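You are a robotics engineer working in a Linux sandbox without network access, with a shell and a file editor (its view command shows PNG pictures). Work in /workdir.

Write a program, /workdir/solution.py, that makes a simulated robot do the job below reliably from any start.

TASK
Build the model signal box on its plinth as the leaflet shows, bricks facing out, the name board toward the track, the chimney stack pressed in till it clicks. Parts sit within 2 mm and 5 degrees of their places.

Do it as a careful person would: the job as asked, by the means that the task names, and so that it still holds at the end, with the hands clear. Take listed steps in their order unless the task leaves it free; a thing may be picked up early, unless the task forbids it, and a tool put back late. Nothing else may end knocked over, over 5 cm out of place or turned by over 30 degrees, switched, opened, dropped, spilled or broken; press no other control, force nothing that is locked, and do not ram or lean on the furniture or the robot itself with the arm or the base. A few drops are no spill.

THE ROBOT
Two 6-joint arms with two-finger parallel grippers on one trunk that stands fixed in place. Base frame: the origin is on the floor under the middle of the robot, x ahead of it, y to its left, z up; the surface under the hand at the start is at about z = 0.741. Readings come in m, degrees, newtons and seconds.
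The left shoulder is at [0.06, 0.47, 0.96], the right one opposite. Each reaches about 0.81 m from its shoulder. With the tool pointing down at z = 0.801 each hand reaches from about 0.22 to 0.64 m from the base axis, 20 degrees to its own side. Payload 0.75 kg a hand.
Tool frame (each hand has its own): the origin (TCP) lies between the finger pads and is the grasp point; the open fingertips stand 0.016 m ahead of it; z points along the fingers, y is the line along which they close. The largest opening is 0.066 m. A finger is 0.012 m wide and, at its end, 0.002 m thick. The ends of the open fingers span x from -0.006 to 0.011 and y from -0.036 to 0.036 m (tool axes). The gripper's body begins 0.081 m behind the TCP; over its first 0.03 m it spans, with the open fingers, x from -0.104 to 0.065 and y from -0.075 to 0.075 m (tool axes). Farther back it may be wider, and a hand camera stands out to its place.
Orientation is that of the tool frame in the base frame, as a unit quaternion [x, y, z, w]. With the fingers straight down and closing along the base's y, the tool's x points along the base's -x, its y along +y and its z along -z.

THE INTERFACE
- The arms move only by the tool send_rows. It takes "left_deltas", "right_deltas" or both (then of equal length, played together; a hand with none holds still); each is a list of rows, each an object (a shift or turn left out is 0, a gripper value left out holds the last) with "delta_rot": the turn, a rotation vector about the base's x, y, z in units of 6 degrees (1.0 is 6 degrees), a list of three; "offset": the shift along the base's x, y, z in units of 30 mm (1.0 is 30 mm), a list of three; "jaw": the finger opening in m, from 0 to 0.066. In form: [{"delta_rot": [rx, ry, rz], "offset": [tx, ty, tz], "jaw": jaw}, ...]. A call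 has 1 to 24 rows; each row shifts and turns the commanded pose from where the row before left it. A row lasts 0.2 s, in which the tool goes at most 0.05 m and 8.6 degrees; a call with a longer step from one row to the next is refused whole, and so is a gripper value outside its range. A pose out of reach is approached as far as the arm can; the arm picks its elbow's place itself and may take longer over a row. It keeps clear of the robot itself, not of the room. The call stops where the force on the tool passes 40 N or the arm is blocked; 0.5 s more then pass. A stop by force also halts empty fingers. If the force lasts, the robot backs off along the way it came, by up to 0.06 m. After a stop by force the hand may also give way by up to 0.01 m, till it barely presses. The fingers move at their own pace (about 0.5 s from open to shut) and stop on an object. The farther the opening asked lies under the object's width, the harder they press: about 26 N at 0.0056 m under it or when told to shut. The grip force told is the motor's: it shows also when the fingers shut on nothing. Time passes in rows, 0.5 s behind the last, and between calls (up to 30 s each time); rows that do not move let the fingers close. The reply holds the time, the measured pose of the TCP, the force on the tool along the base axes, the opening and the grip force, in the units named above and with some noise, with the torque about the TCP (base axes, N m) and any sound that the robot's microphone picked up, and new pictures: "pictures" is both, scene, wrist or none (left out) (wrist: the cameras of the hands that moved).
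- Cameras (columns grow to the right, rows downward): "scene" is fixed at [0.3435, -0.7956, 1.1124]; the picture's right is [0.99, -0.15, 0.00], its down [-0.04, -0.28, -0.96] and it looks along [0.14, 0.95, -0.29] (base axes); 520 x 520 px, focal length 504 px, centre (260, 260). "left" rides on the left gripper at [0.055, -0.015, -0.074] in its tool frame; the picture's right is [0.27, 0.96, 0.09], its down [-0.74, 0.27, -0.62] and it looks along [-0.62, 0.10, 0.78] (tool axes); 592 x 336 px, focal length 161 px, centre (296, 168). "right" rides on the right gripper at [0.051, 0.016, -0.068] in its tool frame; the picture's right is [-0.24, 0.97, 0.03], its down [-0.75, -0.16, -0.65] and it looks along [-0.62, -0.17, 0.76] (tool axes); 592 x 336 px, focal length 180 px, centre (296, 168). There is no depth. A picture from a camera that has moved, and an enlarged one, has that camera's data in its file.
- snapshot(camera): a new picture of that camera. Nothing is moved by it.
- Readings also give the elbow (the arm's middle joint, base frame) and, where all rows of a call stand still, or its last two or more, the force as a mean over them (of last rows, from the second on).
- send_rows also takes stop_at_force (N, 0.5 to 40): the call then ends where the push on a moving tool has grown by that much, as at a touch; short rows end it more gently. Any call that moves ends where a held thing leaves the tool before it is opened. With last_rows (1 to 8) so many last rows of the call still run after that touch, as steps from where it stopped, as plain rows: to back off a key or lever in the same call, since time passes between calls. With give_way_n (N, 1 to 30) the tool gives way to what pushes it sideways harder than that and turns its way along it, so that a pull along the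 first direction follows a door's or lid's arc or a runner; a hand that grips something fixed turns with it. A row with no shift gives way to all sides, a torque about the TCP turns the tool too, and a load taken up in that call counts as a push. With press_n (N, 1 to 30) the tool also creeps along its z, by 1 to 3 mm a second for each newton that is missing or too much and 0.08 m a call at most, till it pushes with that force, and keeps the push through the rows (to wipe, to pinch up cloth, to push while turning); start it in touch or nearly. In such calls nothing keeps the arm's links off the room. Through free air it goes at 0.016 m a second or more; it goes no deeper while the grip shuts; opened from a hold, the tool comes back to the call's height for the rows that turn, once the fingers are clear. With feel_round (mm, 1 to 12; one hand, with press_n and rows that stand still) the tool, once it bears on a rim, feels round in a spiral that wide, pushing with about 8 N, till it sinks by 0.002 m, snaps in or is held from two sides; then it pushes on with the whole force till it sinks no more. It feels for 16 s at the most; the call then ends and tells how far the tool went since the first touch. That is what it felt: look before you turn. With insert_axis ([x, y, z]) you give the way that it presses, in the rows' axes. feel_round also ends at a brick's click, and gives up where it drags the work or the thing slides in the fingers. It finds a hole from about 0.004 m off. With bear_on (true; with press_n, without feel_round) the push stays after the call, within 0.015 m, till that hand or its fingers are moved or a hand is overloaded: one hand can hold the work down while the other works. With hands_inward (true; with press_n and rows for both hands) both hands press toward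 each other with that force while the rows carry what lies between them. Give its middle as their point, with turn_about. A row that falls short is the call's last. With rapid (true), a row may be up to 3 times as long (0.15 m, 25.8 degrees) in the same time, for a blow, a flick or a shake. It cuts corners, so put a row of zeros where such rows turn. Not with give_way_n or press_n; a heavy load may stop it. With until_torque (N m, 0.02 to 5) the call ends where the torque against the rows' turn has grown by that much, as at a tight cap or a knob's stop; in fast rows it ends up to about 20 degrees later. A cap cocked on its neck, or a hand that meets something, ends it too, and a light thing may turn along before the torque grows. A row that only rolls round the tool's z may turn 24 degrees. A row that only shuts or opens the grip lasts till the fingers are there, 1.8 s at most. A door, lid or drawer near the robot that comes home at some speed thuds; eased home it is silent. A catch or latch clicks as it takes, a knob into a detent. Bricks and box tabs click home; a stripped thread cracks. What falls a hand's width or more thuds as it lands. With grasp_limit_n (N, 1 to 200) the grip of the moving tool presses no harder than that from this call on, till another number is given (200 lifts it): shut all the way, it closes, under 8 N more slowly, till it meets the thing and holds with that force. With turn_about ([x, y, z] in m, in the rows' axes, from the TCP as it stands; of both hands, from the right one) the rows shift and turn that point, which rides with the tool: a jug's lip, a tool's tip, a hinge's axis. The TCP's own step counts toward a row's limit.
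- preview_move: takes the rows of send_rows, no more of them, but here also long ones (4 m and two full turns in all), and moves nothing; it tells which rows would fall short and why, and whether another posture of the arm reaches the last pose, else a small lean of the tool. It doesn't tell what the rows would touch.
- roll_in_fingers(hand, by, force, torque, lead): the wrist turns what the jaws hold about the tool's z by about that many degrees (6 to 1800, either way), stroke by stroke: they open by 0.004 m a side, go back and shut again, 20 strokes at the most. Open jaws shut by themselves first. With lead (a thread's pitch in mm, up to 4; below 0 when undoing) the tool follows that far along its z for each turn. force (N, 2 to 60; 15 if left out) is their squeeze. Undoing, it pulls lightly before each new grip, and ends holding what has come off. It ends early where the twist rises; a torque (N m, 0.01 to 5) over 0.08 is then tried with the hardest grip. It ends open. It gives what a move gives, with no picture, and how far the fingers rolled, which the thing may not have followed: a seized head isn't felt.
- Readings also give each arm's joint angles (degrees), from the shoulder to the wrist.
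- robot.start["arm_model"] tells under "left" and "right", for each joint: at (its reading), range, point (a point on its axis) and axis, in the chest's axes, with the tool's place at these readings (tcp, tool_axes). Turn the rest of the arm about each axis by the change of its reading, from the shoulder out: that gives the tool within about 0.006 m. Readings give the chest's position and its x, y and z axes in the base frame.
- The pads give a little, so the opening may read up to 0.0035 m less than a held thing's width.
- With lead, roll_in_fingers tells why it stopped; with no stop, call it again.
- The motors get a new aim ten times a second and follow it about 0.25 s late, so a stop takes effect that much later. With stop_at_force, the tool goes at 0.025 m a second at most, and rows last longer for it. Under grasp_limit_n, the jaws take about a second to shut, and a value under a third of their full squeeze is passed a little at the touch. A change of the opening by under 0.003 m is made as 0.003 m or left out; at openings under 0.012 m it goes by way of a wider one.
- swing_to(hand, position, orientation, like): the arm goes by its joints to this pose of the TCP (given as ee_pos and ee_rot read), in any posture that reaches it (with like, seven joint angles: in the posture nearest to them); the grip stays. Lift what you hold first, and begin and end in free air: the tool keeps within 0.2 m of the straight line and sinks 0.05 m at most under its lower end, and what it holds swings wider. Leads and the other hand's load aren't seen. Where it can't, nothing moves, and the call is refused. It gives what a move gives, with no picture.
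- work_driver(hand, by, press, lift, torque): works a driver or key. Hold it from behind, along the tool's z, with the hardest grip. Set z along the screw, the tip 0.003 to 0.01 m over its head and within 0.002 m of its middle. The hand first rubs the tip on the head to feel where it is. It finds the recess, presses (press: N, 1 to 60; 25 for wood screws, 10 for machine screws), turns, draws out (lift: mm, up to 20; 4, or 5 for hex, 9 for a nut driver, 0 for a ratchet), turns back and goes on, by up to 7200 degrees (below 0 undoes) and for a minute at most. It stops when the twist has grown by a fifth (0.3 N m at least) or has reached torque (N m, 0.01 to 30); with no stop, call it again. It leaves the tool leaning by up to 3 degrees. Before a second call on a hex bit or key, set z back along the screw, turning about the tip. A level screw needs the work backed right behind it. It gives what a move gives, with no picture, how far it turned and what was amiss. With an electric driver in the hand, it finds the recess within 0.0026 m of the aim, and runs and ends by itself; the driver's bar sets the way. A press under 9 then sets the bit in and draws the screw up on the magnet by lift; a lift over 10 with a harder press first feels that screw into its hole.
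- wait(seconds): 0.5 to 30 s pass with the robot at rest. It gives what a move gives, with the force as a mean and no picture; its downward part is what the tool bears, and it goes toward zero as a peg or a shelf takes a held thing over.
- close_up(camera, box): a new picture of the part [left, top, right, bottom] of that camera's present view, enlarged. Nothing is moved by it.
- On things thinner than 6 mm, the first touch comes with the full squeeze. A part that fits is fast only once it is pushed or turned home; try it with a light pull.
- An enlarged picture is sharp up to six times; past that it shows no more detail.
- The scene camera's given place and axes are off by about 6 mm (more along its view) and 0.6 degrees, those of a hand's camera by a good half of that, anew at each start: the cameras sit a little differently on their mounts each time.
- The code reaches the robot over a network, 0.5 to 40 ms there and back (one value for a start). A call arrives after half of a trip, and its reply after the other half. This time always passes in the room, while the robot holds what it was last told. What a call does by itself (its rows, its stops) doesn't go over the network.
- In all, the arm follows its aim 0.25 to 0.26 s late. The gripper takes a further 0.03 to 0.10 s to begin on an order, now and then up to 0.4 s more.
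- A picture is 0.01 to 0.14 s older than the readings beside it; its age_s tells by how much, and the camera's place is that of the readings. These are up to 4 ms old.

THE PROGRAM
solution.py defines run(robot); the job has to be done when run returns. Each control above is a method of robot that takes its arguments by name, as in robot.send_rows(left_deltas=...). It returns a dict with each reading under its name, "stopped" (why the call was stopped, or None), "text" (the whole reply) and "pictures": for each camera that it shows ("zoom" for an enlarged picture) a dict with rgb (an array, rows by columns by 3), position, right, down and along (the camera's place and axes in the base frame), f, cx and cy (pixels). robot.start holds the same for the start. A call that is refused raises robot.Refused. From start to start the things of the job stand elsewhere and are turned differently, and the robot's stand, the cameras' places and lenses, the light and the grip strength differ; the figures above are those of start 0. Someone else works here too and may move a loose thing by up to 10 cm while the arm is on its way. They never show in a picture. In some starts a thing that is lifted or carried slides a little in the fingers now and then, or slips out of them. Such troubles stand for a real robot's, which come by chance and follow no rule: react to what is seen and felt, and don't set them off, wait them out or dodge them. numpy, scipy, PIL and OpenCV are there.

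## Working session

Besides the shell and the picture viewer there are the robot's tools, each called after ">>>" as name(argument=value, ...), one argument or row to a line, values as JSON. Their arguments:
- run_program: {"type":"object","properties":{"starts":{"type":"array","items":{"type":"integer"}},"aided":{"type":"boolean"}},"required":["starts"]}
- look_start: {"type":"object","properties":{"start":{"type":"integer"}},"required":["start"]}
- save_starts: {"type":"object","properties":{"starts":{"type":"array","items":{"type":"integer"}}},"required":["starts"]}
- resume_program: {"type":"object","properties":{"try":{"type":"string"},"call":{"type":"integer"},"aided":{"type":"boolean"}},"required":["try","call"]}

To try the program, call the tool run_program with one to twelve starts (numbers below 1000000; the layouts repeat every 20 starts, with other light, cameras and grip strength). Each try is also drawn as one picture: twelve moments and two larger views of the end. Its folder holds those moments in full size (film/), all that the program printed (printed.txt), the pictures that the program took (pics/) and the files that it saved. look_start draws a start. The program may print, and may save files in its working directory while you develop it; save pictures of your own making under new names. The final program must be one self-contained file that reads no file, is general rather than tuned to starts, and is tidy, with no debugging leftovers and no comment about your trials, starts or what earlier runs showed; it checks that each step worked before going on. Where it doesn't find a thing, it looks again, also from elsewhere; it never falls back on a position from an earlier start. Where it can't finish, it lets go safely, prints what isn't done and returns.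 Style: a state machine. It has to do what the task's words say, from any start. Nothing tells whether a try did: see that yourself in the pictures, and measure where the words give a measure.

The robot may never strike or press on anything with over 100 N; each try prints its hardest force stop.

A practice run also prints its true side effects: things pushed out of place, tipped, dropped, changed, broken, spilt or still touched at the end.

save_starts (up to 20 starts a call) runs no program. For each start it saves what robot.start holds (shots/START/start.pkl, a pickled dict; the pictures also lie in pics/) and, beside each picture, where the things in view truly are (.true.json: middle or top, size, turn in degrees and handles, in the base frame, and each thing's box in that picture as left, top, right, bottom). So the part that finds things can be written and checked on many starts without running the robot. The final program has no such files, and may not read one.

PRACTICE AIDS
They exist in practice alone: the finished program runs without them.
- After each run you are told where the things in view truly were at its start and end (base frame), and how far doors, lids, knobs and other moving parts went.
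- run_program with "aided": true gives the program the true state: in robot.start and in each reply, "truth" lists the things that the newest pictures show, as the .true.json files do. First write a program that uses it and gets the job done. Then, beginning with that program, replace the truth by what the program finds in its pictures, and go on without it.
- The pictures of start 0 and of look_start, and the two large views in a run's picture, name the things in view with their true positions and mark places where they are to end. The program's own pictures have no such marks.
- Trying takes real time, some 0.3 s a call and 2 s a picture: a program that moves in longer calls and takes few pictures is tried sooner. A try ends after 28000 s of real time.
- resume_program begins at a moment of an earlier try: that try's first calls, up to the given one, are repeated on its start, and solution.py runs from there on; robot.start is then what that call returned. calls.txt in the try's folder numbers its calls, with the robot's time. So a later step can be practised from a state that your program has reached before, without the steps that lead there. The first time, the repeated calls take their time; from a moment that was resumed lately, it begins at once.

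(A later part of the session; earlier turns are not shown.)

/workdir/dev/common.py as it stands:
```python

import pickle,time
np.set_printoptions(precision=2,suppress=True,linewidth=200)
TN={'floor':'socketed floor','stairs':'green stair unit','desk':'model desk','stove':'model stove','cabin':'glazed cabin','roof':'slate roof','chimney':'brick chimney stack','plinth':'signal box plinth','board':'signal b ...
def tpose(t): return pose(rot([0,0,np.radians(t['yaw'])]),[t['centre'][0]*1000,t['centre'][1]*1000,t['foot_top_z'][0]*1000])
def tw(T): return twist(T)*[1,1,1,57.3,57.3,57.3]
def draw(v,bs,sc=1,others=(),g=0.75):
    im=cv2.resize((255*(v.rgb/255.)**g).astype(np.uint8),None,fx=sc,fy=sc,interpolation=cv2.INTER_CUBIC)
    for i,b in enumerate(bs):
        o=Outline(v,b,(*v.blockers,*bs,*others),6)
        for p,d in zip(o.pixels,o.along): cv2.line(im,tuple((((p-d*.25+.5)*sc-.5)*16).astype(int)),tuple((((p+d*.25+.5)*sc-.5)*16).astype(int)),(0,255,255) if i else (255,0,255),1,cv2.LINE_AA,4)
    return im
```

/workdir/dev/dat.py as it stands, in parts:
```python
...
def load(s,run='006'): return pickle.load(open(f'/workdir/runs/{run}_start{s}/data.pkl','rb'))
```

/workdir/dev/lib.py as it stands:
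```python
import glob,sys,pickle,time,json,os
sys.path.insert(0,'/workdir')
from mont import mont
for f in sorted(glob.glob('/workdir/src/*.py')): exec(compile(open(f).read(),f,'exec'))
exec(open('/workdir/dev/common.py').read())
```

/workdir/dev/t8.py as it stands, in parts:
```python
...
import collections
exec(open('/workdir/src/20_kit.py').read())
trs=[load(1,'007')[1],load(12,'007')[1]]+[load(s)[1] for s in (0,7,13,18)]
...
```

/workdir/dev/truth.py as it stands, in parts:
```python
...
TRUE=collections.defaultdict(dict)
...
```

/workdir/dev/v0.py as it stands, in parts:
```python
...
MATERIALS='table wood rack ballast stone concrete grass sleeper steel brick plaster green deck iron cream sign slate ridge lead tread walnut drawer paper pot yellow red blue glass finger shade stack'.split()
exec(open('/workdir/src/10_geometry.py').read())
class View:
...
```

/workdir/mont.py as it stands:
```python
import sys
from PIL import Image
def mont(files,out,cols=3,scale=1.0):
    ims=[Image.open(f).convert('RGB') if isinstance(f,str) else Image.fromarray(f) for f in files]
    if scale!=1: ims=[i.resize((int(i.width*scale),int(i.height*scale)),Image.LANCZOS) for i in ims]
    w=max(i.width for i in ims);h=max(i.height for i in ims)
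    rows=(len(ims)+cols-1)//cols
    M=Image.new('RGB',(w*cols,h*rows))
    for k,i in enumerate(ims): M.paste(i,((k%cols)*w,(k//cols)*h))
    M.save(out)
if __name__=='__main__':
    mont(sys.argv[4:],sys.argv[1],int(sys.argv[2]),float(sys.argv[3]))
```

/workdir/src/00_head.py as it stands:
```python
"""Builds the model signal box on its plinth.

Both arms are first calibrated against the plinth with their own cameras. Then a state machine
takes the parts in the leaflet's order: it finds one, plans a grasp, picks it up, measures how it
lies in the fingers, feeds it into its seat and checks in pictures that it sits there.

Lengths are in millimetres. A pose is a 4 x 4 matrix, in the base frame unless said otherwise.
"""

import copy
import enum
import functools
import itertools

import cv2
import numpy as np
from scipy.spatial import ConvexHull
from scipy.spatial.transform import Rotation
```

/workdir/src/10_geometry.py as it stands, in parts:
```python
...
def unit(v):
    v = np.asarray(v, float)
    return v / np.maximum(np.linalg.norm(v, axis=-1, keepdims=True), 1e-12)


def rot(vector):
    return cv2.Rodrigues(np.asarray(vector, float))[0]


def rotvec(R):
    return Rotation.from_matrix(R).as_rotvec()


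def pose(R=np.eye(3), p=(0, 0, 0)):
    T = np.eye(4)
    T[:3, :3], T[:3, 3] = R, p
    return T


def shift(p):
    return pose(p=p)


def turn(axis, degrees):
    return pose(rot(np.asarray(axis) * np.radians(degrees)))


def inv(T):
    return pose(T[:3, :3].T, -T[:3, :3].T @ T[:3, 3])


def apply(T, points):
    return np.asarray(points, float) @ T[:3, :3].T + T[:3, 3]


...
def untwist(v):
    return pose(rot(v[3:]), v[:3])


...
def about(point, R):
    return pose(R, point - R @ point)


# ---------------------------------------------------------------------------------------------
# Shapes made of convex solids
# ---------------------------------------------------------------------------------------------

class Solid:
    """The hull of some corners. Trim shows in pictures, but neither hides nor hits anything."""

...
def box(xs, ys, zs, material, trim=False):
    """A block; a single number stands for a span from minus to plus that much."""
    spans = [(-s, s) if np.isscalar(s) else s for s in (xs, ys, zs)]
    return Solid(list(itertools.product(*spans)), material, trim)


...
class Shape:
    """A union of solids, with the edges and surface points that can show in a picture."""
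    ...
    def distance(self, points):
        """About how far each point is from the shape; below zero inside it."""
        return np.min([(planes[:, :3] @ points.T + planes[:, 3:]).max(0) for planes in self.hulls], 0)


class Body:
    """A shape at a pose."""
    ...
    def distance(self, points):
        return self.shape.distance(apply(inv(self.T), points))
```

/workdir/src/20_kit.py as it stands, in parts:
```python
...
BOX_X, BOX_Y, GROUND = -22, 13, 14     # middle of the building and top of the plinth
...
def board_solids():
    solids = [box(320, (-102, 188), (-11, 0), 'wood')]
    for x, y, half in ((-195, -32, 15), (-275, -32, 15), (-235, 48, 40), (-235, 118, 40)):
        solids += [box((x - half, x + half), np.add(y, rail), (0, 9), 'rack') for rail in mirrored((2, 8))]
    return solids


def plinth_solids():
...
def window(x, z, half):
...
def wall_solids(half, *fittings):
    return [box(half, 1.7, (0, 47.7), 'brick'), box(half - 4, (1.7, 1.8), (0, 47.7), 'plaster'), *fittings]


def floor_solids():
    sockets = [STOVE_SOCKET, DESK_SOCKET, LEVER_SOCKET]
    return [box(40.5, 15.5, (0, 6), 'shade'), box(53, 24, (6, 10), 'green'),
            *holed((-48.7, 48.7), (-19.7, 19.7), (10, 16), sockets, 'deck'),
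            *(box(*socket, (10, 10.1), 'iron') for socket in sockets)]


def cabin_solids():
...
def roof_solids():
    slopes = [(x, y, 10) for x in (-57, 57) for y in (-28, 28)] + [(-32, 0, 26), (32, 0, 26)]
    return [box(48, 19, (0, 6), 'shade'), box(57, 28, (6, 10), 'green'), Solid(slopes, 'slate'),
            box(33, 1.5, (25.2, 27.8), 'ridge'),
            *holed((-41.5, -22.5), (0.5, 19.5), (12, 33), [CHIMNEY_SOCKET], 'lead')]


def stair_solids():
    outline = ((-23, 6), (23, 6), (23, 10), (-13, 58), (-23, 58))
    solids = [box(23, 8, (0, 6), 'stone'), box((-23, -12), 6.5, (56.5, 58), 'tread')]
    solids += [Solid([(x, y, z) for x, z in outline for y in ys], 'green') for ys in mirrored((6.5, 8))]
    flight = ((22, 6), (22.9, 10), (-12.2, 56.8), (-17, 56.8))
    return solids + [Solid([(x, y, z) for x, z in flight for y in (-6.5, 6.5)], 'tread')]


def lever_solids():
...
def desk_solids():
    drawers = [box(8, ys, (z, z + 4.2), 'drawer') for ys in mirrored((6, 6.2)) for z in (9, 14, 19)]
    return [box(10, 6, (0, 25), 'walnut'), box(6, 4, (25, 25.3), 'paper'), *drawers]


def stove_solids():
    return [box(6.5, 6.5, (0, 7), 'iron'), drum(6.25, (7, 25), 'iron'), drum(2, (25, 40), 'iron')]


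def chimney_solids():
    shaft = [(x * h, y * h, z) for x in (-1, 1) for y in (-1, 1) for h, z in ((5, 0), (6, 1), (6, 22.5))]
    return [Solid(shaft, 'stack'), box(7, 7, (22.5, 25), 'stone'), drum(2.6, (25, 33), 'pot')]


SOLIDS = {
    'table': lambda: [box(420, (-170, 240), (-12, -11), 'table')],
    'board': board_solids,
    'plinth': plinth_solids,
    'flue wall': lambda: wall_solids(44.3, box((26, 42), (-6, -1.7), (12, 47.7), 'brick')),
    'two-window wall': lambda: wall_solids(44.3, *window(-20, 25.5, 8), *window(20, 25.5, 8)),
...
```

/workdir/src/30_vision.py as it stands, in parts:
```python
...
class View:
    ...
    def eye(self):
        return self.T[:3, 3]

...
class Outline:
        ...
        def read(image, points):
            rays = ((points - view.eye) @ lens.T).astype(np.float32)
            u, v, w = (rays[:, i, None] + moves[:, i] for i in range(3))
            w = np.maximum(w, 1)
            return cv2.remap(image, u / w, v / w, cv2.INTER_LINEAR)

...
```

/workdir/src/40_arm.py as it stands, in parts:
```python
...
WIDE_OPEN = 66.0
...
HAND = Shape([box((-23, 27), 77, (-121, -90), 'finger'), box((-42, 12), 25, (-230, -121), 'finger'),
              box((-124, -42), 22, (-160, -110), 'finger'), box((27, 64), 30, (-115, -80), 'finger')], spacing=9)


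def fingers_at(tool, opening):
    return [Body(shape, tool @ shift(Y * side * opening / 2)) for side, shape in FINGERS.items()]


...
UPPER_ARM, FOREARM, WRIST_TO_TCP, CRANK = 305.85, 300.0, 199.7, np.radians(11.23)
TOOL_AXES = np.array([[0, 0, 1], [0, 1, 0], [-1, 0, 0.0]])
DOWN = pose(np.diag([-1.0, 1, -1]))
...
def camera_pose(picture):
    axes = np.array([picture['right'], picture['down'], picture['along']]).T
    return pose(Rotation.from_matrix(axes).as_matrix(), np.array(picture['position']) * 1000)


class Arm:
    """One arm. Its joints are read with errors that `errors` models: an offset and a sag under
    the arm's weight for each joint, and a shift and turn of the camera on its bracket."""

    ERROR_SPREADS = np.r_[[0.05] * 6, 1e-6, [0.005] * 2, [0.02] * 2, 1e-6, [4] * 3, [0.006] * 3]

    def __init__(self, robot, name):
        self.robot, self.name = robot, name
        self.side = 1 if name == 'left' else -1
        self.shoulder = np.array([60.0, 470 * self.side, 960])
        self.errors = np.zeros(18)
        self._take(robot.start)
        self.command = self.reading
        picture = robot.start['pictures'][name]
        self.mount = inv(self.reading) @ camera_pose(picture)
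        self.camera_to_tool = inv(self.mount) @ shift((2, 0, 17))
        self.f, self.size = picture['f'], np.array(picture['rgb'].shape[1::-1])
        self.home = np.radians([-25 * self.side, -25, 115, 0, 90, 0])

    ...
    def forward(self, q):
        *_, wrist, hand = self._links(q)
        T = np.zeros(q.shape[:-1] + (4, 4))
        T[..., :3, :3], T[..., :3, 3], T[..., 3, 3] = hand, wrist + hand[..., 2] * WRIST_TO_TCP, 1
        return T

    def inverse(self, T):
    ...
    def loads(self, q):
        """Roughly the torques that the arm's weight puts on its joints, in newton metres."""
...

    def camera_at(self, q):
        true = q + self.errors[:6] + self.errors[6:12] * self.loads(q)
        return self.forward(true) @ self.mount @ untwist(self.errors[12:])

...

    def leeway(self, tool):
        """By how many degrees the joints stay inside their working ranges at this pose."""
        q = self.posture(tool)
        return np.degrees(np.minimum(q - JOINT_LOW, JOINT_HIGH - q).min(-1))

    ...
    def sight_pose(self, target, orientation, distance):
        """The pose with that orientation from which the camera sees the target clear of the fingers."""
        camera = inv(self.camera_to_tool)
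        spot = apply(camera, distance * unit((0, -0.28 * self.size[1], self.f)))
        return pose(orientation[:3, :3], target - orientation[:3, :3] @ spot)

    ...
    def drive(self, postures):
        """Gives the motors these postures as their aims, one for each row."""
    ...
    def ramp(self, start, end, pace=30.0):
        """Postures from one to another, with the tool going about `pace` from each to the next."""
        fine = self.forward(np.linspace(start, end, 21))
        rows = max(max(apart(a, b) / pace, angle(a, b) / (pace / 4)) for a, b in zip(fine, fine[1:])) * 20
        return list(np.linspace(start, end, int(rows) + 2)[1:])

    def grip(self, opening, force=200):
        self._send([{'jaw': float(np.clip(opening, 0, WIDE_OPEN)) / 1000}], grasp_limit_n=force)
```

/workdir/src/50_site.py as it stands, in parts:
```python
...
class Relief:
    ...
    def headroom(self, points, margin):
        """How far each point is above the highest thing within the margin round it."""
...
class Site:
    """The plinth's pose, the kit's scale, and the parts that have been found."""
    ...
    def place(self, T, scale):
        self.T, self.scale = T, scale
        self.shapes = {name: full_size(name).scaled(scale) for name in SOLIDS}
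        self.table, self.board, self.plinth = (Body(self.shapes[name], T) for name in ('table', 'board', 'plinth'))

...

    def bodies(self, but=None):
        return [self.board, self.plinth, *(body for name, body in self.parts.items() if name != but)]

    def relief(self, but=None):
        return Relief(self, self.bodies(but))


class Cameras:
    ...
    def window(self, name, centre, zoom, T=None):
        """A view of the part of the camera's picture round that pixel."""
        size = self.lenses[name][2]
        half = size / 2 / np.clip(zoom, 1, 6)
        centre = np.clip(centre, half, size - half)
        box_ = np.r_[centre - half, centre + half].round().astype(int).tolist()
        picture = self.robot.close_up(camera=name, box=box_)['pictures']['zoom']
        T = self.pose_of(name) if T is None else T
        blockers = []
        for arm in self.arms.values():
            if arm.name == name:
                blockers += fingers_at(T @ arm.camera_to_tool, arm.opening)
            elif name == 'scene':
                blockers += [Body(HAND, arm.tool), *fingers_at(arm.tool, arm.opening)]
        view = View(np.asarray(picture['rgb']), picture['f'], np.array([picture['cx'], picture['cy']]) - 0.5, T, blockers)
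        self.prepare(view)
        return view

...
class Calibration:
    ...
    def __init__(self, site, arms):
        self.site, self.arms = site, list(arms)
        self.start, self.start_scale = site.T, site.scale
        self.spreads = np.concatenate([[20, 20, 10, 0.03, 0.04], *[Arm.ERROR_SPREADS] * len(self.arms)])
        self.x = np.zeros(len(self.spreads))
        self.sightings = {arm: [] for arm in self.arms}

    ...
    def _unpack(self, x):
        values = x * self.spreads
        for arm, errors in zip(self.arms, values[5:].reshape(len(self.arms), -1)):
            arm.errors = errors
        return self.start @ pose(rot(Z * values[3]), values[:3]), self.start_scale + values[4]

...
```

```bash
cd /workdir
python3 - <<'E'
s=open('src/20_kit.py').read()
i=s.index("SOLIDS = {")
s=s[:i]+'''@dataclasses.dataclass(frozen=True)
class Part:
    """How a part looks, where it goes and how it can be handled."""

    solids: list
    parent: str          # what it is seated in
    seat: np.ndarray     # its pose there
    depth: float         # how far it slides in
    foot: tuple          # half the length and width of what slides in
    grips: tuple         # closing axis, width and places at which it can be pinched
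    rests: tuple         # the directions of the sides on which it can lie, but for its foot
    folds: int = 1       # it looks the same after this fraction of a turn
    early: float = 3     # how far short of its seat it may be let go
    inset: tuple = (2.2, 2.2)    # how far inside the seat's corner its lowest corner first dips in
    tilt: tuple = (8, 8)         # the slopes of its foot at that moment, in degrees
    corners: tuple = ((1, 1), (1, -1), (-1, 1), (-1, -1))


def wall(half, x, y, yaw, *fittings):
    grips = [(Y, 3.4, [(a * half, 0, z) for a in (0, -0.25, 0.25) for z in (37, 42)])]
    if 2 * half < 50:
        grips.append((X, 2 * half, [(0, 0, 42)]))
    return Part(wall_solids(half, *fittings), 'plinth', shift((BOX_X + x, BOX_Y + y, GROUND)) @ turn(Z, yaw), 48,
                (half, 1.7), tuple(grips), (Y, -Y), early=18, inset=(1.3, 0.7), tilt=(90 / half, 6))


PARTS = {
    'flue wall': wall(44.3, 0, 18, 180, box((26, 42), (-6, -1.7), (12, 47.7), 'brick')),
    'two-window wall': wall(44.3, 0, -18, 0, *window(-20, 25.5, 8), *window(20, 25.5, 8)),
    'one-window wall': wall(15.3, 47, 0, 90, *window(0, 29.5, 6)),
    'door wall': wall(15.3, -47, 0, -90, box(8, (-2, -1.7), (0, 36), 'green'),
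                      box(10, (-2.7, -1.7), (36, 40), 'stone', True)),
    'floor': Part(floor_solids(), 'plinth', shift((BOX_X, BOX_Y, 56)), 6, (40.5, 15.5),
                  ((Y, 48, [(0, 0, 8), (-15, 0, 8), (15, 0, 8)]),), (Z,), tilt=(1.8, 4)),
    'stairs': Part(stair_solids(), 'plinth', shift((55.5, 13, 8)), 6, (23, 8),
                   ((Y, 16, [(-11, 0, 32), (-14, 0, 44), (-2, 0, 22)]),), (Y, -Y, -X),
                   inset=(1.8, 2), tilt=(4, 7), corners=((1, 1), (1, -1))),
    'desk': Part(desk_solids(), 'floor', shift((14, 9.5, 10)), 6, (10, 6),
                 ((Y, 12, [(0, 0, 17)]), (X, 20, [(0, 0, 17)])), (Y, X, Z), folds=2, tilt=(5, 8)),
    'stove': Part(stove_solids(), 'floor', shift((-32, 9, 10)), 6, (6.5, 6.5),
                  ((Y, 12.5, [(0, 0, 18)]), (X, 12.5, [(0, 0, 18)])), (Y,), folds=4),
    'lever frame': Part(lever_solids(), 'floor', shift((-6, -9.5, 10)), 6, (23, 6),
                        ((Y, 12, [(0, 0, 13), (-6, 0, 13), (8, 0, 13)]), (X, 46, [(0, 0, 13)])), (Y, -Y),
                        tilt=(2.5, 8)),
    'cabin': Part(cabin_solids(), 'floor', shift((0, 0, 10)), 6, (49, 20),
                  ((Y, 46, [(0, 0, 43), (-20, 0, 43), (20, 0, 43)]), (Z, 50, [(0, -21, 25), (0, 21, 25)])),
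                  (Y, -Y, Z), inset=(-2.2, -1.8), tilt=(1.5, 3.5), corners=((1, 1), (-1, 1))),
    'roof': Part(roof_solids(), 'cabin', shift((0, 0, 44)), 6, (48, 19),
                 ((Y, 56, [(0, 0, 8), (-15, 0, 8), (15, 0, 8)]),), (Z + Y / 2, Z - Y / 2),
                 inset=(1.5, 1.5), tilt=(1.5, 3.5)),
    'chimney': Part(chimney_solids(), 'roof', shift((-32, 10, 25)), 8, (6, 6),
                    ((Y, 12, [(0, 0, 17)]), (X, 12, [(0, 0, 17)])), (Y,), folds=4, inset=(1.8, 1.8), early=4),
}
GROUNDS = {'table': ([box(420, (-170, 240), (-12, -11), 'table')], 12),
           'board': (board_solids(), 8), 'plinth': (plinth_solids(), 3)}


@functools.cache
def full_size(name):
    return Shape(PARTS[name].solids, 1.2) if name in PARTS else Shape(*GROUNDS[name])
'''
open('src/20_kit.py','w').write(s)
s=open('src/00_head.py').read().replace("import enum","import dataclasses\nimport enum");open('src/00_head.py','w').write(s)

s=open('src/40_arm.py').read()
s=s.replace('''    """One arm. Its joints are read with errors that `errors` models: an offset and a sag under
    the arm's weight for each joint, and a shift and turn of the camera on its bracket."""

    ERROR_SPREADS = np.r_[[0.05] * 6, 1e-6, [0.005] * 2, [0.02] * 2, 1e-6, [4] * 3, [0.006] * 3]
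''','''    """One arm. `errors` tells how its readings are off: for each joint an offset, a sag under the
    arm's weight and two terms that go round with it; last, a shift and turn of the fingers."""

    ERROR_SPREADS = np.array([[0.05] * 6, [0, 0.005, 0.005, 0.015, 0.015, 0], [0.004] * 6, [0.004] * 6,
                              [0.7, 0.5, 1.2, 0.004, 0.004, 0.004]])
''')
s=s.replace("np.zeros(18)","np.zeros_like(self.ERROR_SPREADS)")
s=s.replace("""        self.mount = inv(self.reading) @ camera_pose(picture)
        self.camera_to_tool = inv(self.mount) @ shift((2, 0, 17))
""","""        self.mount = inv(self.reading @ TCP_TO_TIPS) @ camera_pose(picture)
        self.lag = np.zeros(6)
""")
s=s.replace("TOOL_AXES = np","TCP_TO_TIPS = shift((3.5, 0, 16))\nTOOL_AXES = np",1)
i=s.index("    def camera_at(");j=s.index("    def leeway")
s=s[:i]+'''    def _misreading(self, q):
        offset, sag, sine, cosine, _ = self.errors
        return offset + sag * self.loads(q) + sine * np.sin(q) + cosine * np.cos(q)

    def tool_at(self, q):
        return self.forward(q + self._misreading(q)) @ TCP_TO_TIPS @ untwist(self.errors[-1])

    def camera_at(self, q):
        return self.tool_at(q) @ self.mount

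    def posture(self, tool):
        """The joint readings at which the fingers truly are at this pose."""
        true = self.inverse(tool @ inv(TCP_TO_TIPS @ untwist(self.errors[-1])))
        return true - self._misreading(true - self._misreading(true))

'''+s[j:]
s=s.replace("""        camera = inv(self.camera_to_tool)
        spot = apply(camera,""","""        spot = apply(self.mount,""")
s=s.replace('''    def grip(self''','''    def _aim_for(self, tool):
        T = self.forward(self.posture(tool))
        return self.inverse(pose(rot(self.lag[3:]) @ T[:3, :3], T[:3, 3] + self.lag[:3]))

    def follow(self, tools, pace=30.0, rest=1):
        """Moves through these poses, allowing for the known lag, and rests at the last."""
        postures = [self.aim]
        for tool in tools:
            postures += self.ramp(postures[-1], self._aim_for(tool), pace)
        self.drive(postures[1:] + postures[-1:] * rest)

    def note_lag(self, share=1.0):
        """Learns how far the arm, moving down in free air, comes to rest from its command."""
        lag = np.r_[self.command[:3, 3] - self.reading[:3, 3], rotvec(self.command[:3, :3] @ self.reading[:3, :3].T)]
        self.lag += share * (lag - self.lag)

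    def grip(self''')
s=s.replace('''

def fingers_at''','''
FINGER_POINTS = np.array([(x, y, z) for z in (0, -2, -5, -8, -12, -16, -21, -27, -34, -42, -53, -65, -78)
                          for x in np.linspace(-5 + 0.36 * z, 5 - (0.2 if z > -55 else 0.3) * z, 4)
                          for y in (-0.1 * z, min(1.75 - 0.44 * z, 26))])
HAND_POINTS = np.concatenate([HAND.points[:260], *HAND.lumps])


def finger_points(opening):
    """Points on both fingers; for an array of openings, one set for each."""
    one = FINGER_POINTS + np.multiply.outer(opening, Y / 2)[..., None, :]
    return np.concatenate([one, one * (1, -1, 1)], -2)


def fingers_at''',1).replace("spacing=9)\n\nFINGER_P","spacing=9)\nFINGER_P")
open('src/40_arm.py','w').write(s)

s=open('src/10_geometry.py').read()
s=s.replace("return np.asarray(points, float) @ T[:3, :3].T + T[:3, 3]","""if T.ndim > 2:
        return points @ T[..., :3, :3].swapaxes(-1, -2) + T[..., None, :3, 3]
    return np.asarray(points, float) @ T[:3, :3].T + T[:3, 3]""")
s=s.replace('''    return pose(R, point - R @ point)
''','''    return pose(R, point - R @ point)


def between(A, B, steps):
    """Evenly spaced poses that lead from one pose to another."""
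    swing = rotvec(B[:3, :3] @ A[:3, :3].T)
    return [pose(rot(swing * t) @ A[:3, :3], A[:3, 3] + t * (B[:3, 3] - A[:3, 3]))
            for t in np.arange(1, steps + 1) / steps]
''')
open('src/10_geometry.py','w').write(s)

s=open('src/50_site.py').read()
s=s.replace("for name in SOLIDS}","for name in (*GROUNDS, *PARTS)}").replace("T @ arm.camera_to_tool","T @ inv(arm.mount)")
s=s.replace("*[Arm.ERROR_SPREADS] * len","*[Arm.ERROR_SPREADS.ravel()] * len").replace("reshape(len(self.arms), -1)","reshape(len(self.arms), -1, 6)")
s=s.replace('''    def bodies(self''','''    def seat(self, name):
        """Where a part belongs, going by where the part that holds it is."""
        part = PARTS[name]
        parent = self.parts[part.parent].T if part.parent in self.built else (
            self.seat(part.parent) if part.parent in PARTS else self.T)
        return parent @ pose(part.seat[:3, :3], part.seat[:3, 3] * self.scale)

    def bodies(self''')
open('src/50_site.py','w').write(s)
E
cat > src/60_plan.py <<'E'


# ---------------------------------------------------------------------------------------------
# Planning how to move a part
# ---------------------------------------------------------------------------------------------

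@functools.cache
def resting_turns(name):
    """The orientations in which a part rests on a level top, the upright one first."""
    shape = full_size(name)
    planes, centre = ConvexHull(shape.corners).equations, shape.points.mean(0)
    turns = [np.eye(4)]
    for side in PARTS[name].rests:
        near = planes[planes[:, :3] @ unit(side) > 0.85]
        under = near[np.argmax((near[:, :3] @ centre + near[:, 3]) / (near[:, :3] @ unit(side)))]
        turns.append(pose(Rotation.align_vectors(-Z, under[:3] + 1e-6 * Y)[0].as_matrix()))
    return turns


def entry_pose(name, scale, seat, corner):
    """A part's pose with one corner of its foot dipped to the level of the seat's rim, a little
    inside the seat's own corner; and the place of that corner of the foot."""
    part = PARTS[name]
    sides = np.array([*corner, 0])
    low = sides * (*part.foot, 0) * scale
    tilt = rot(np.radians([-corner[1] * part.tilt[1], corner[0] * part.tilt[0], 0]))
    T = seat @ shift(Z * part.depth * scale - sides * (*part.inset, 0)) @ about(low, tilt)
    return T, apply(T, low)


@dataclasses.dataclass
class Plan:
    """One carry of a part: to its seat or, with no corner, to a place from where that can be done."""

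    cost: float
    arm: Arm
    grasp: np.ndarray    # the tool's pose on the part
    width: float
    opening: float       # of the fingers as they come down round the part
    goal: np.ndarray
    fold: np.ndarray = None    # which of its like turns the part takes in its seat
    corner: tuple = None


class Planner:
    """Finds the arm and the grasp with which a part can be both picked up and put down."""

    GAPS = ((12, 0.0), (7, 0.4), (4, 1.5))   # room beside each open finger, and what it costs
    RELEASE = 5.0                            # by how much the fingers open to let go

    def __init__(self, site, arms, name):
        self.site, self.arms, self.name, self.part = site, list(arms), name, PARTS[name]
        self.shape = site.shapes[name]
        self.relief = site.relief(but=name)
        self.grasps, self.widths, self.costs = (np.array(c) for c in zip(*self._grasps()))
        self.seatings = {arm: self.seating(arm, self.grasps, self.widths) for arm in self.arms}

    def _grasps(self):
        scale = self.site.scale
        for kind, (axis, width, places) in enumerate(self.part.grips):
            inner = finger_points(width * scale + 2.4)
            for (rank, place), bite, sign, degrees in itertools.product(
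                    enumerate(places), (6, 4, 2), (1, -1), np.arange(0, 360, 7.5)):
                along = rot(axis * np.radians(degrees)) @ (X if axis[2] else -Z)
                grasp = pose(np.array([np.cross(sign * axis, along), sign * axis, along]).T,
                             np.multiply(place, scale) + bite * along)
                tips = np.abs(grasp[:3, 3] - self.shape.middle) - (self.shape.high - self.shape.low) / 2
                if tips[axis == 0].max() < -1.5 and self.shape.distance(apply(grasp, inner)).min() > 0:
                    yield grasp, width * scale, 0.1 * rank + 0.15 * (6 - bite) + 1.5 * (kind and width > 25)

    @staticmethod
    def strain(arm, tools):
        """What it costs the arm to work at these poses; infinite where it can't."""
        lean = np.degrees(np.arccos(np.clip(-tools[..., 2, 2], -1, 1)))
        cost = np.full(lean.shape, np.inf)
        near = lean < 78
        leeway = np.minimum(arm.leeway(tools[near]), arm.leeway(shift(Z * 50) @ tools[near]) + 4)
        cost[near] = np.where(leeway > 0, (lean[near] / 40) ** 2 + 3 * np.exp(-leeway.clip(0) / 10), np.inf)
        return cost

    def crowding(self, tools, openings):
        """What it costs to come down to these poses; infinite where the gripper would hit something."""
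        hand, fingers = apply(tools, HAND_POINTS), apply(tools, finger_points(openings))
        cost = np.zeros(len(tools))
        for points, margin, height, price in ((hand, 8, 6, np.inf), (hand, 16, 20, 1), (fingers, 1, 0, np.inf),
                                              (fingers, 3, 0, 1.5), (fingers, 8, 0, 0.5)):
            cost[self.relief.headroom(points, margin).min(-1) < height] += price
        return cost

    def picking(self, arm, T, before):
        """Adds to the costs of the grasps that of taking or leaving the part at a pose."""
        tools = T @ self.grasps
        costs, openings = np.where(np.abs(tools[:, 2, 1]) < 0.6, before, np.inf), np.zeros(len(tools))
        k = np.flatnonzero(np.isfinite(costs))
        costs[k] += self.strain(arm, tools[k]) + 3 * np.abs(tools[k, 2, 1])
        k = np.flatnonzero(np.isfinite(costs))
        choices = np.minimum([self.widths[k] + 2 * gap for gap, _ in self.GAPS], WIDE_OPEN)
        prices = np.array([self.crowding(tools[k], choice) + price for choice, (_, price) in zip(choices, self.GAPS)])
        costs[k] += prices.min(0)
        openings[k] = choices[prices.argmin(0), np.arange(len(k))]
        return costs, openings

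    def seating(self, arm, grasps, widths):
        """For each grasp the cheapest way into the seat: its cost, fold, first corner and shortfall."""
        seat, part = self.site.seat(self.name), self.part
        costs, ways = np.full(len(grasps), np.inf), [None] * len(grasps)
        shortfalls = np.linspace(0, part.early, 4)
        for fold in (turn(Z, 360 * k / part.folds) for k in range(part.folds)):
            home = seat @ fold @ grasps
            strain = self.strain(arm, home)
            k = np.flatnonzero(np.isfinite(strain))
            ends = np.array([self.crowding(shift(Z * short) @ home[k], widths[k] + self.RELEASE) + short / part.early
                             for short in shortfalls])
            for corner in part.corners:
                tools = entry_pose(self.name, self.site.scale, seat, corner)[0] @ fold @ grasps[k]
                total = (strain[k] + self.strain(arm, tools) + self.crowding(tools, widths[k])) / 2 + ends.min(0)
                for i, cost, short in zip(k, total, shortfalls[ends.argmin(0)]):
                    if cost < costs[i]:
                        costs[i], ways[i] = cost, (fold, corner, short)
        return costs, ways

    def direct(self, T):
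        plans = []
        for arm, (seating, ways) in self.seatings.items():
            costs, openings = self.picking(arm, T, self.costs + seating)
            i = costs.argmin()
            if np.isfinite(costs[i]):
                fold, corner, _ = ways[i]
                plans.append(Plan(costs[i], arm, self.grasps[i], self.widths[i], openings[i],
                                  self.site.seat(self.name) @ fold, fold, corner))
        return min(plans, key=lambda plan: plan.cost, default=None)

    def _free_poses(self):
        """Poses in which the part could be left on the bare board."""
        board, poses = self.site.board.shape, []
        spots = [apply(self.site.T, (x, y, 0)) for x in np.arange(board.low[0] + 30, board.high[0] - 20, 40)
                 for y in np.arange(board.low[1] + 22, board.high[1] - 15, 32)]
        for rest, yaw in itertools.product(resting_turns(self.name), range(0, 360, 30)):
            T = turn(Z, yaw) @ rest @ shift(-self.shape.middle)
            T = shift(-Z * apply(T, self.shape.corners)[:, 2].min()) @ T
            shadow = apply(T, np.r_[self.shape.corners, self.shape.points[:40]]) * (1, 1, 0)
            for spot in spots:
                if self.relief.headroom(spot + shadow, 16).min() > -1 and self.relief.headroom(spot + shadow, 1).max() < 1:
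                    poses.append(shift(spot) @ T)
        return np.array(poses)

    def relay(self, T):
        """The best carry to a place from which the part can be seated with another grasp."""
        poses = self._free_poses()
        picks = {arm: self.picking(arm, T, self.costs) for arm in self.arms}

        def hope(arm, costs):
            k = np.flatnonzero(np.isfinite(costs))
            k = k[np.argsort(costs[k])]
            k = k[np.unique(self.grasps[k, :3, :3].round(3) + 0.0, axis=0, return_index=True)[1]]
            tools = poses[:, None] @ self.grasps[k]
            strain = np.where(np.abs(tools[..., 2, 1]) < 0.6, self.strain(arm, tools), np.inf)
            return (strain + costs[k]).min(1, initial=np.inf)

        hopes = (np.min([hope(arm, picks[arm][0]) for arm in self.arms], 0)
                 + np.min([hope(arm, self.costs + self.seatings[arm][0]) for arm in self.arms], 0))
        best = None
        for k in np.argsort(hopes)[:300]:
            if hopes[k] >= (best.cost - 0.3 if best else np.inf):
                break
            if onward := self.direct(poses[k]):
                for arm, (before, openings) in picks.items():
                    costs = self.picking(arm, poses[k], before)[0] + onward.cost
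                    i = costs.argmin()
                    if costs[i] < (best.cost if best else np.inf):
                        best = Plan(costs[i], arm, self.grasps[i], self.widths[i], openings[i], poses[k])
        return best

    def plan(self, T):
        direct = self.direct(T)
        if direct and direct.cost < 9:
            return direct
        relay = self.relay(T)
        return relay if relay and (not direct or relay.cost + 3 < direct.cost) else direct
E
cat >> dev/common.py <<'E'
def true_body(site,name,t):
    sh=site.shapes[name];c=np.array(t['centre'])*1000
    if t['tilt']<10: return Body(sh,shift(c)@turn(Z,t['yaw'])@shift(-sh.middle))
    if t['tilt']>50: return Body(sh,shift(c)@turn(Z,t['yaw'])@resting_turns(name)[1]@shift(-sh.middle))
    return Body(sh,shift(c)@turn(Z,t['yaw'])@shift(-sh.middle))
E
cat > dev/t11.py <<'E'
from lib import *
from truth import TRUE
class R: pass
for st in map(int,sys.argv[1:]):
    r=R();r.start=pickle.load(open(f'/workdir/shots/{st}/start.pkl','rb'))
    site=Site();arms=[Arm(r,n) for n in('left','right')]
    site.place(tpose(TRUE[TN['plinth']][st]),TRUE[TN['board']][st]['size'][0]/.64)
    for n in PARTS: site.parts[n]=true_body(site,n,TRUE[TN.get(n,n)][st])
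    s=f'{st} {site.T[:2,3]}';t=time.time()
    for n in PARTS:
        P=Planner(site,arms,n);T=site.parts[n].T;s+=f' | {n[:4]}'
        for k in range(3):
            p=P.plan(T)
            if not p: s+=' NONE';break
            ln=lambda A:np.degrees(np.arctan2(-A[2,0],-A[2,2]))
            s+=f' {p.arm.name[0]}{p.cost:.1f} w{p.width:.0f} {ln(T@p.grasp):.0f}/{ln(p.goal@p.grasp):.0f}';T=p.goal
            if p.corner: break
            s+=' >>'
        site.parts[n].T=site.seat(n);site.built.append(n)
    print(s,round(time.time()-t),flush=True)
E
cd dev; export OMP_NUM_THREADS=1; (python3 t11.py $(seq 0 9) > /tmp/o1 2>&1 & python3 t11.py $(seq 10 19) >/tmp/o2 2>&1; wait; cat /tmp/o1 /tmp/o2)
```

```text
0 [403.   8.] | flue l0.7 w3 -7/-7 | two- l0.5 w3 -8/-8 | one- l2.1 w3 -15/-15 | door l1.0 w3 7/7 | floo NONE | stai r0.9 w16 -7/-7 | desk r1.7 w12 -15/-15 | stov r1.8 w12 -22/-22 | leve r7.0 w46 -30/-30 | cabi r1.1 w46 -15/-15 | roof r2.0 w56 -15/-15 | chim r5.6 w12 27/-60 5
1 [433.  28.] | flue l0.8 w3 -7/-7 | two- l0.7 w3 -8/-8 | one- l2.2 w3 -22/-22 | door l1.2 w3 7/7 | floo NONE | stai r2.3 w15 15/15 | desk r1.8 w11 -23/-23 | stov l1.6 w12 -22/-23 | leve r6.1 w43 30/30 | cabi r2.4 w43 -22/-23 | roof r2.5 w53 -23/-23 | chim l6.3 w11 -12/75 5
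2 [393.   4.] | flue l0.8 w3 -7/-7 | two- l0.8 w3 -8/-8 | one- l2.0 w3 -8/-8 | door l1.2 w3 7/7 | floo r3.8 w45 -15/-15 >> r1.5 w45 -15/-15 | stai r0.9 w15 -7/-7 | desk l8.2 w19 15/15 >> l3.3 w19 -37/53 | stov r8.3 w12 -23/68 | leve l5.0 w43 22/22 >> l1.4 w11 -0/-0 | cabi r1.0 w43 15/15 | roof r1.3 w53 -15/-15 | chim l5.9 w11 20/-68 6
3 [385. -88.] | flue l2.4 w3 -23/-23 | two- l1.4 w3 -15/-15 | one- r2.5 w3 23/23 | door l2.0 w3 -7/-7 | floo r9.1 w46 38/38 >> r2.4 w46 -8/-8 | stai r0.6 w15 -0/-0 | desk r0.3 w19 -8/-8 | stov r0.5 w12 -7/-7 | leve r1.6 w12 -7/-7 | cabi r0.7 w44 -7/-7 | roof r0.8 w54 -7/-7 | chim r4.1 w12 12/-75 5
4 [436.  -5.] | flue l1.4 w3 -15/-15 | two- l1.2 w3 -15/-15 | one- l2.8 w3 -22/-22 | door l1.1 w3 7/7 | floo NONE | stai r1.0 w16 7/7 | desk r1.1 w12 -15/-15 | stov r2.5 w12 30/30 | leve r3.7 w12 15/15 | cabi r2.1 w45 -22/-22 | roof r1.9 w55 -15/-15 | chim NONE 5
5 [429. -32.] | flue l1.7 w3 -15/-15 | two- l1.3 w3 -15/-15 | one- l3.9 w3 -30/-30 | door l1.6 w3 7/7 | floo NONE | stai r0.9 w15 -7/-7 | desk r0.8 w12 -7/-7 | stov r1.3 w12 -22/-22 | leve r3.4 w12 -7/-7 | cabi r2.4 w44 15/15 | roof r1.5 w54 -15/-15 | chim l5.3 w12 35/-53 5
6 [446. -70.] | flue l2.3 w3 -0/-0 >> r1.2 w3 -15/-15 | two- l3.8 w3 -30/-30 | one- l2.4 w3 -15/-15 >> r1.5 w3 7/7 | door l2.4 w3 -15/-15 | floo r5.9 w47 30/30 | stai r0.7 w16 -0/-0 | desk r0.8 w12 -15/-15 | stov r3.9 w12 15/15 | leve r5.7 w45 -22/68 | cabi r1.3 w45 -15/-15 | roof r1.1 w55 -7/-7 | chim l4.8 w12 20/-68 5
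7 [432. -50.] | flue l3.2 w3 -22/-22 | two- l1.7 w3 -15/-15 | one- l4.5 w3 -38/-38 | door l1.6 w3 7/7 | floo NONE | stai r0.7 w16 -0/-0 | desk r0.6 w12 -8/-8 | stov r1.0 w12 -15/-15 | leve r2.5 w12 -7/-7 | cabi r1.6 w45 -7/-7 | roof r1.2 w55 -15/-15 | chim NONE 5
8 [429.  20.] | flue l0.8 w3 -7/-7 | two- l0.8 w3 -8/-8 | one- l2.3 w3 15/15 | door l1.2 w3 7/7 | floo l1.5 w46 -8/-8 | stai r1.7 w15 -7/-7 | desk r3.4 w11 -30/-30 | stov l1.5 w12 23/23 | leve l1.5 w11 -0/-0 | cabi l4.2 w44 -23/-23 >> l2.0 w44 -0/-0 | roof r2.3 w53 -23/-23 | chim l2.9 w11 42/-45 5
9 [446.   0.] | flue l1.5 w3 -15/-15 | two- l1.1 w3 -15/-15 | one- l3.3 w3 -22/-22 | door l1.5 w3 7/7 | floo NONE | stai r1.7 w15 -7/-7 | desk r1.8 w11 -22/-22 | stov l1.8 w12 -22/-22 | leve l2.2 w11 -15/-15 | cabi r5.8 w43 -30/-30 >> r1.7 w43 -23/-23 | roof r3.2 w52 -8/-8 >> r2.3 w52 -23/-23 | chim l3.1 w11 -27/60 5
10 [ 388. -110.] | flue l4.8 w3 22/22 | two- l1.9 w3 -22/-22 | one- r2.0 w3 15/15 | door l2.6 w3 -22/-22 | floo r1.7 w45 -15/-15 | stai r0.4 w15 -0/-0 | desk r0.6 w19 -15/-15 | stov r0.9 w12 -7/-7 | leve r1.4 w11 -0/-0 | cabi r0.5 w43 -0/-0 | roof r1.0 w52 -15/-15 | chim r7.2 w11 33/33 >> r2.9 w11 27/-60 6
11 [ 372. -135.] | flue r4.6 w3 30/30 | two- l2.4 w3 -22/-22 | one- r1.9 w3 15/15 | door l3.3 w3 -23/-23 | floo r1.5 w47 -0/-0 | stai r0.8 w16 -0/-0 | desk r1.8 w12 -15/-15 | stov r0.4 w12 -8/-8 | leve r1.3 w12 -0/-0 | cabi r0.3 w45 -0/-0 | roof r0.8 w55 7/7 | chim r2.8 w12 -35/53 5
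12 [402.   7.] | flue l0.7 w3 -7/-7 | two- l0.6 w3 -8/-8 | one- l2.2 w3 -8/-8 | door l1.2 w3 7/7 | floo l7.8 w45 30/30 >> l2.9 w45 7/7 | stai r1.2 w15 -0/-0 | desk r1.0 w11 -15/-15 | stov r2.2 w12 23/23 | leve r2.3 w11 15/15 | cabi NONE | roof r1.8 w52 -15/-15 | chim l4.0 w11 -12/75 5
13 [396.  47.] | flue l0.4 w3 -7/-7 | two- l0.4 w3 8/8 | one- l1.7 w3 -0/-0 | door l1.2 w3 7/7 | floo l4.0 w46 22/22 | stai r2.2 w15 7/7 | desk l1.1 w11 15/15 | stov l2.2 w12 -23/-23 | leve r4.8 w11 22/23 | cabi l1.1 w44 -0/-0 | roof r5.3 w53 23/23 | chim l4.8 w11 20/-68 5
14 [467. -64.] | flue l5.2 w3 -23/-23 | two- l2.2 w3 -22/-22 | one- l3.0 w3 -0/-0 >> r2.2 w3 22/22 | door l2.8 w3 -15/-15 | floo NONE | stai r2.9 w16 8/8 | desk r0.9 w20 -8/-8 | stov r1.6 w12 -22/-22 | leve r3.1 w12 -7/-7 | cabi NONE | roof r1.6 w55 -15/-15 | chim NONE 5
15 [341.  19.] | flue l0.4 w3 7/7 | two- l0.3 w3 8/8 | one- l1.4 w3 -0/-0 | door l1.1 w3 -0/-0 | floo l3.5 w45 15/15 | stai r0.8 w15 -7/-7 | desk r0.7 w11 -7/-7 | stov r1.6 w12 15/15 | leve l1.3 w11 -0/-0 | cabi r1.1 w43 -15/-15 | roof r1.4 w52 15/15 | chim l7.5 w11 -20/68 5
16 [414.  62.] | flue l0.4 w3 -7/-7 | two- l0.4 w3 8/8 | one- l1.5 w3 8/8 | door l1.1 w3 8/8 | floo NONE | stai r1.7 w15 15/15 | desk l0.6 w11 -8/-8 | stov r3.8 w12 -38/-38 | leve l6.7 w43 -38/-38 | cabi l1.0 w43 -8/-8 | roof r5.0 w53 -30/-30 | chim l3.2 w11 -35/53 5
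17 [409.   5.] | flue l0.9 w3 -7/-7 | two- l0.7 w3 -8/-8 | one- l2.4 w3 -15/-15 | door l1.0 w3 7/7 | floo NONE | stai r1.4 w16 -0/-0 | desk r1.0 w12 -15/-15 | stov r5.8 w12 22/22 >> r3.7 w12 46/-45 | leve r2.2 w12 15/15 | cabi r1.9 w45 15/15 >> r1.1 w45 -15/-15 | roof r1.9 w54 15/15 | chim l4.2 w12 -12/75 6
18 [341. 113.] | flue l0.2 w3 -0/-0 | two- l0.2 w3 -0/-0 | one- l1.1 w3 -0/-0 | door l1.1 w3 -0/-0 | floo l1.2 w44 8/8 | stai r1.5 w15 15/15 | desk l1.9 w18 -23/-22 | stov r3.4 w12 38/38 | leve l2.9 w11 15/15 | cabi r2.5 w42 -23/-22 | roof l2.3 w52 -8/-8 | chim NONE 6
19 [383. -11.] | flue l0.7 w3 -7/-7 | two- l0.7 w3 -8/-8 | one- l2.3 w3 15/15 | door l1.1 w3 -0/-0 | floo l1.7 w45 -15/-15 | stai r0.6 w15 -7/-7 | desk r0.7 w11 -15/-15 | stov r1.2 w12 -23/-23 | leve r2.2 w11 7/7 | cabi r1.3 w43 -7/-7 | roof r1.6 w52 7/7 | chim r7.7 w11 -25/-25 >> r3.0 w11 27/-60 6
```

```bash
cd /workdir/dev; export OMP_NUM_THREADS=1; cat grip.py; cat > t12.py <<'E'
from lib import *
D=pickle.load(open('/workdir/runs/009_start0/data.pkl','rb'));print(type(D),D[0].keys() if isinstance(D[0],dict) else type(D[0]))
mont([(255*(p['rgb']/255.)**.6).astype(np.uint8) for p in [D[i] for i in (0,2,6)]],'/tmp/a.png',3,1.1)
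E
python3 t12.py
```

```text
def run(robot):
    a=Arm(robot,'right');L=Arm(robot,'left');out=[]
    L.joint(ik(pose(DOWN,[0.15,0.75,1.08]),-1))
    sc=robot.start['pictures']['scene'];C=campose(sc);p=C[:3,3]+0.6*C[:3,2]+[0.03,0,0.13];d=p-C[:3,3];az=np.arctan2(d[1],d[0])
    for yaw,w in ((az-np.pi/2,0.066),(az,0.066),(az,0.012),(az+np.pi/2,0.066)):
        a.joint(ik(pose(Rz(yaw)@DOWN,p),1));a.jaw(w)
        for dz,h in ((0.08,150),(0.03,62)):
            c=np.linalg.inv(C)@np.r_[p+[0,0,dz],1];u=c[:2]/c[2]*sc['f']+260
            z=dict(robot.close_up(camera='scene',box=[int(u[0]-h),int(max(0,u[1]-h)),int(u[0]+h),int(u[1]+h)])['pictures']['zoom']);z['read']=a.read();out.append(z)
    q=ik(a.look_pose([0.775,0.05,0.885],Rz(0.75)@Ry(-0.95)@DOWN,0.26),1)
    a.joint(ik(pose(DOWN,[0.3,-0.2,1.05]),1));L.joint(ik(pose(DOWN,[0.35,0.4,1.08]),-1))
    L.joint(ik(L.look_pose([0.775,0.02,0.895],Rz(-0.1)@Ry(-1.1)@DOWN,0.27),-1))
    for b in ([296,30,396,86],[230,75,330,131]): out.append(dict(robot.close_up(camera='left',box=b)['pictures']['zoom']))
    pickle.dump(out,open('data.pkl','wb'))
<class 'list'> dict_keys(['position', 'right', 'down', 'along', 'f', 'cx', 'cy', 'age_s', 'rgb', 'read'])
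```

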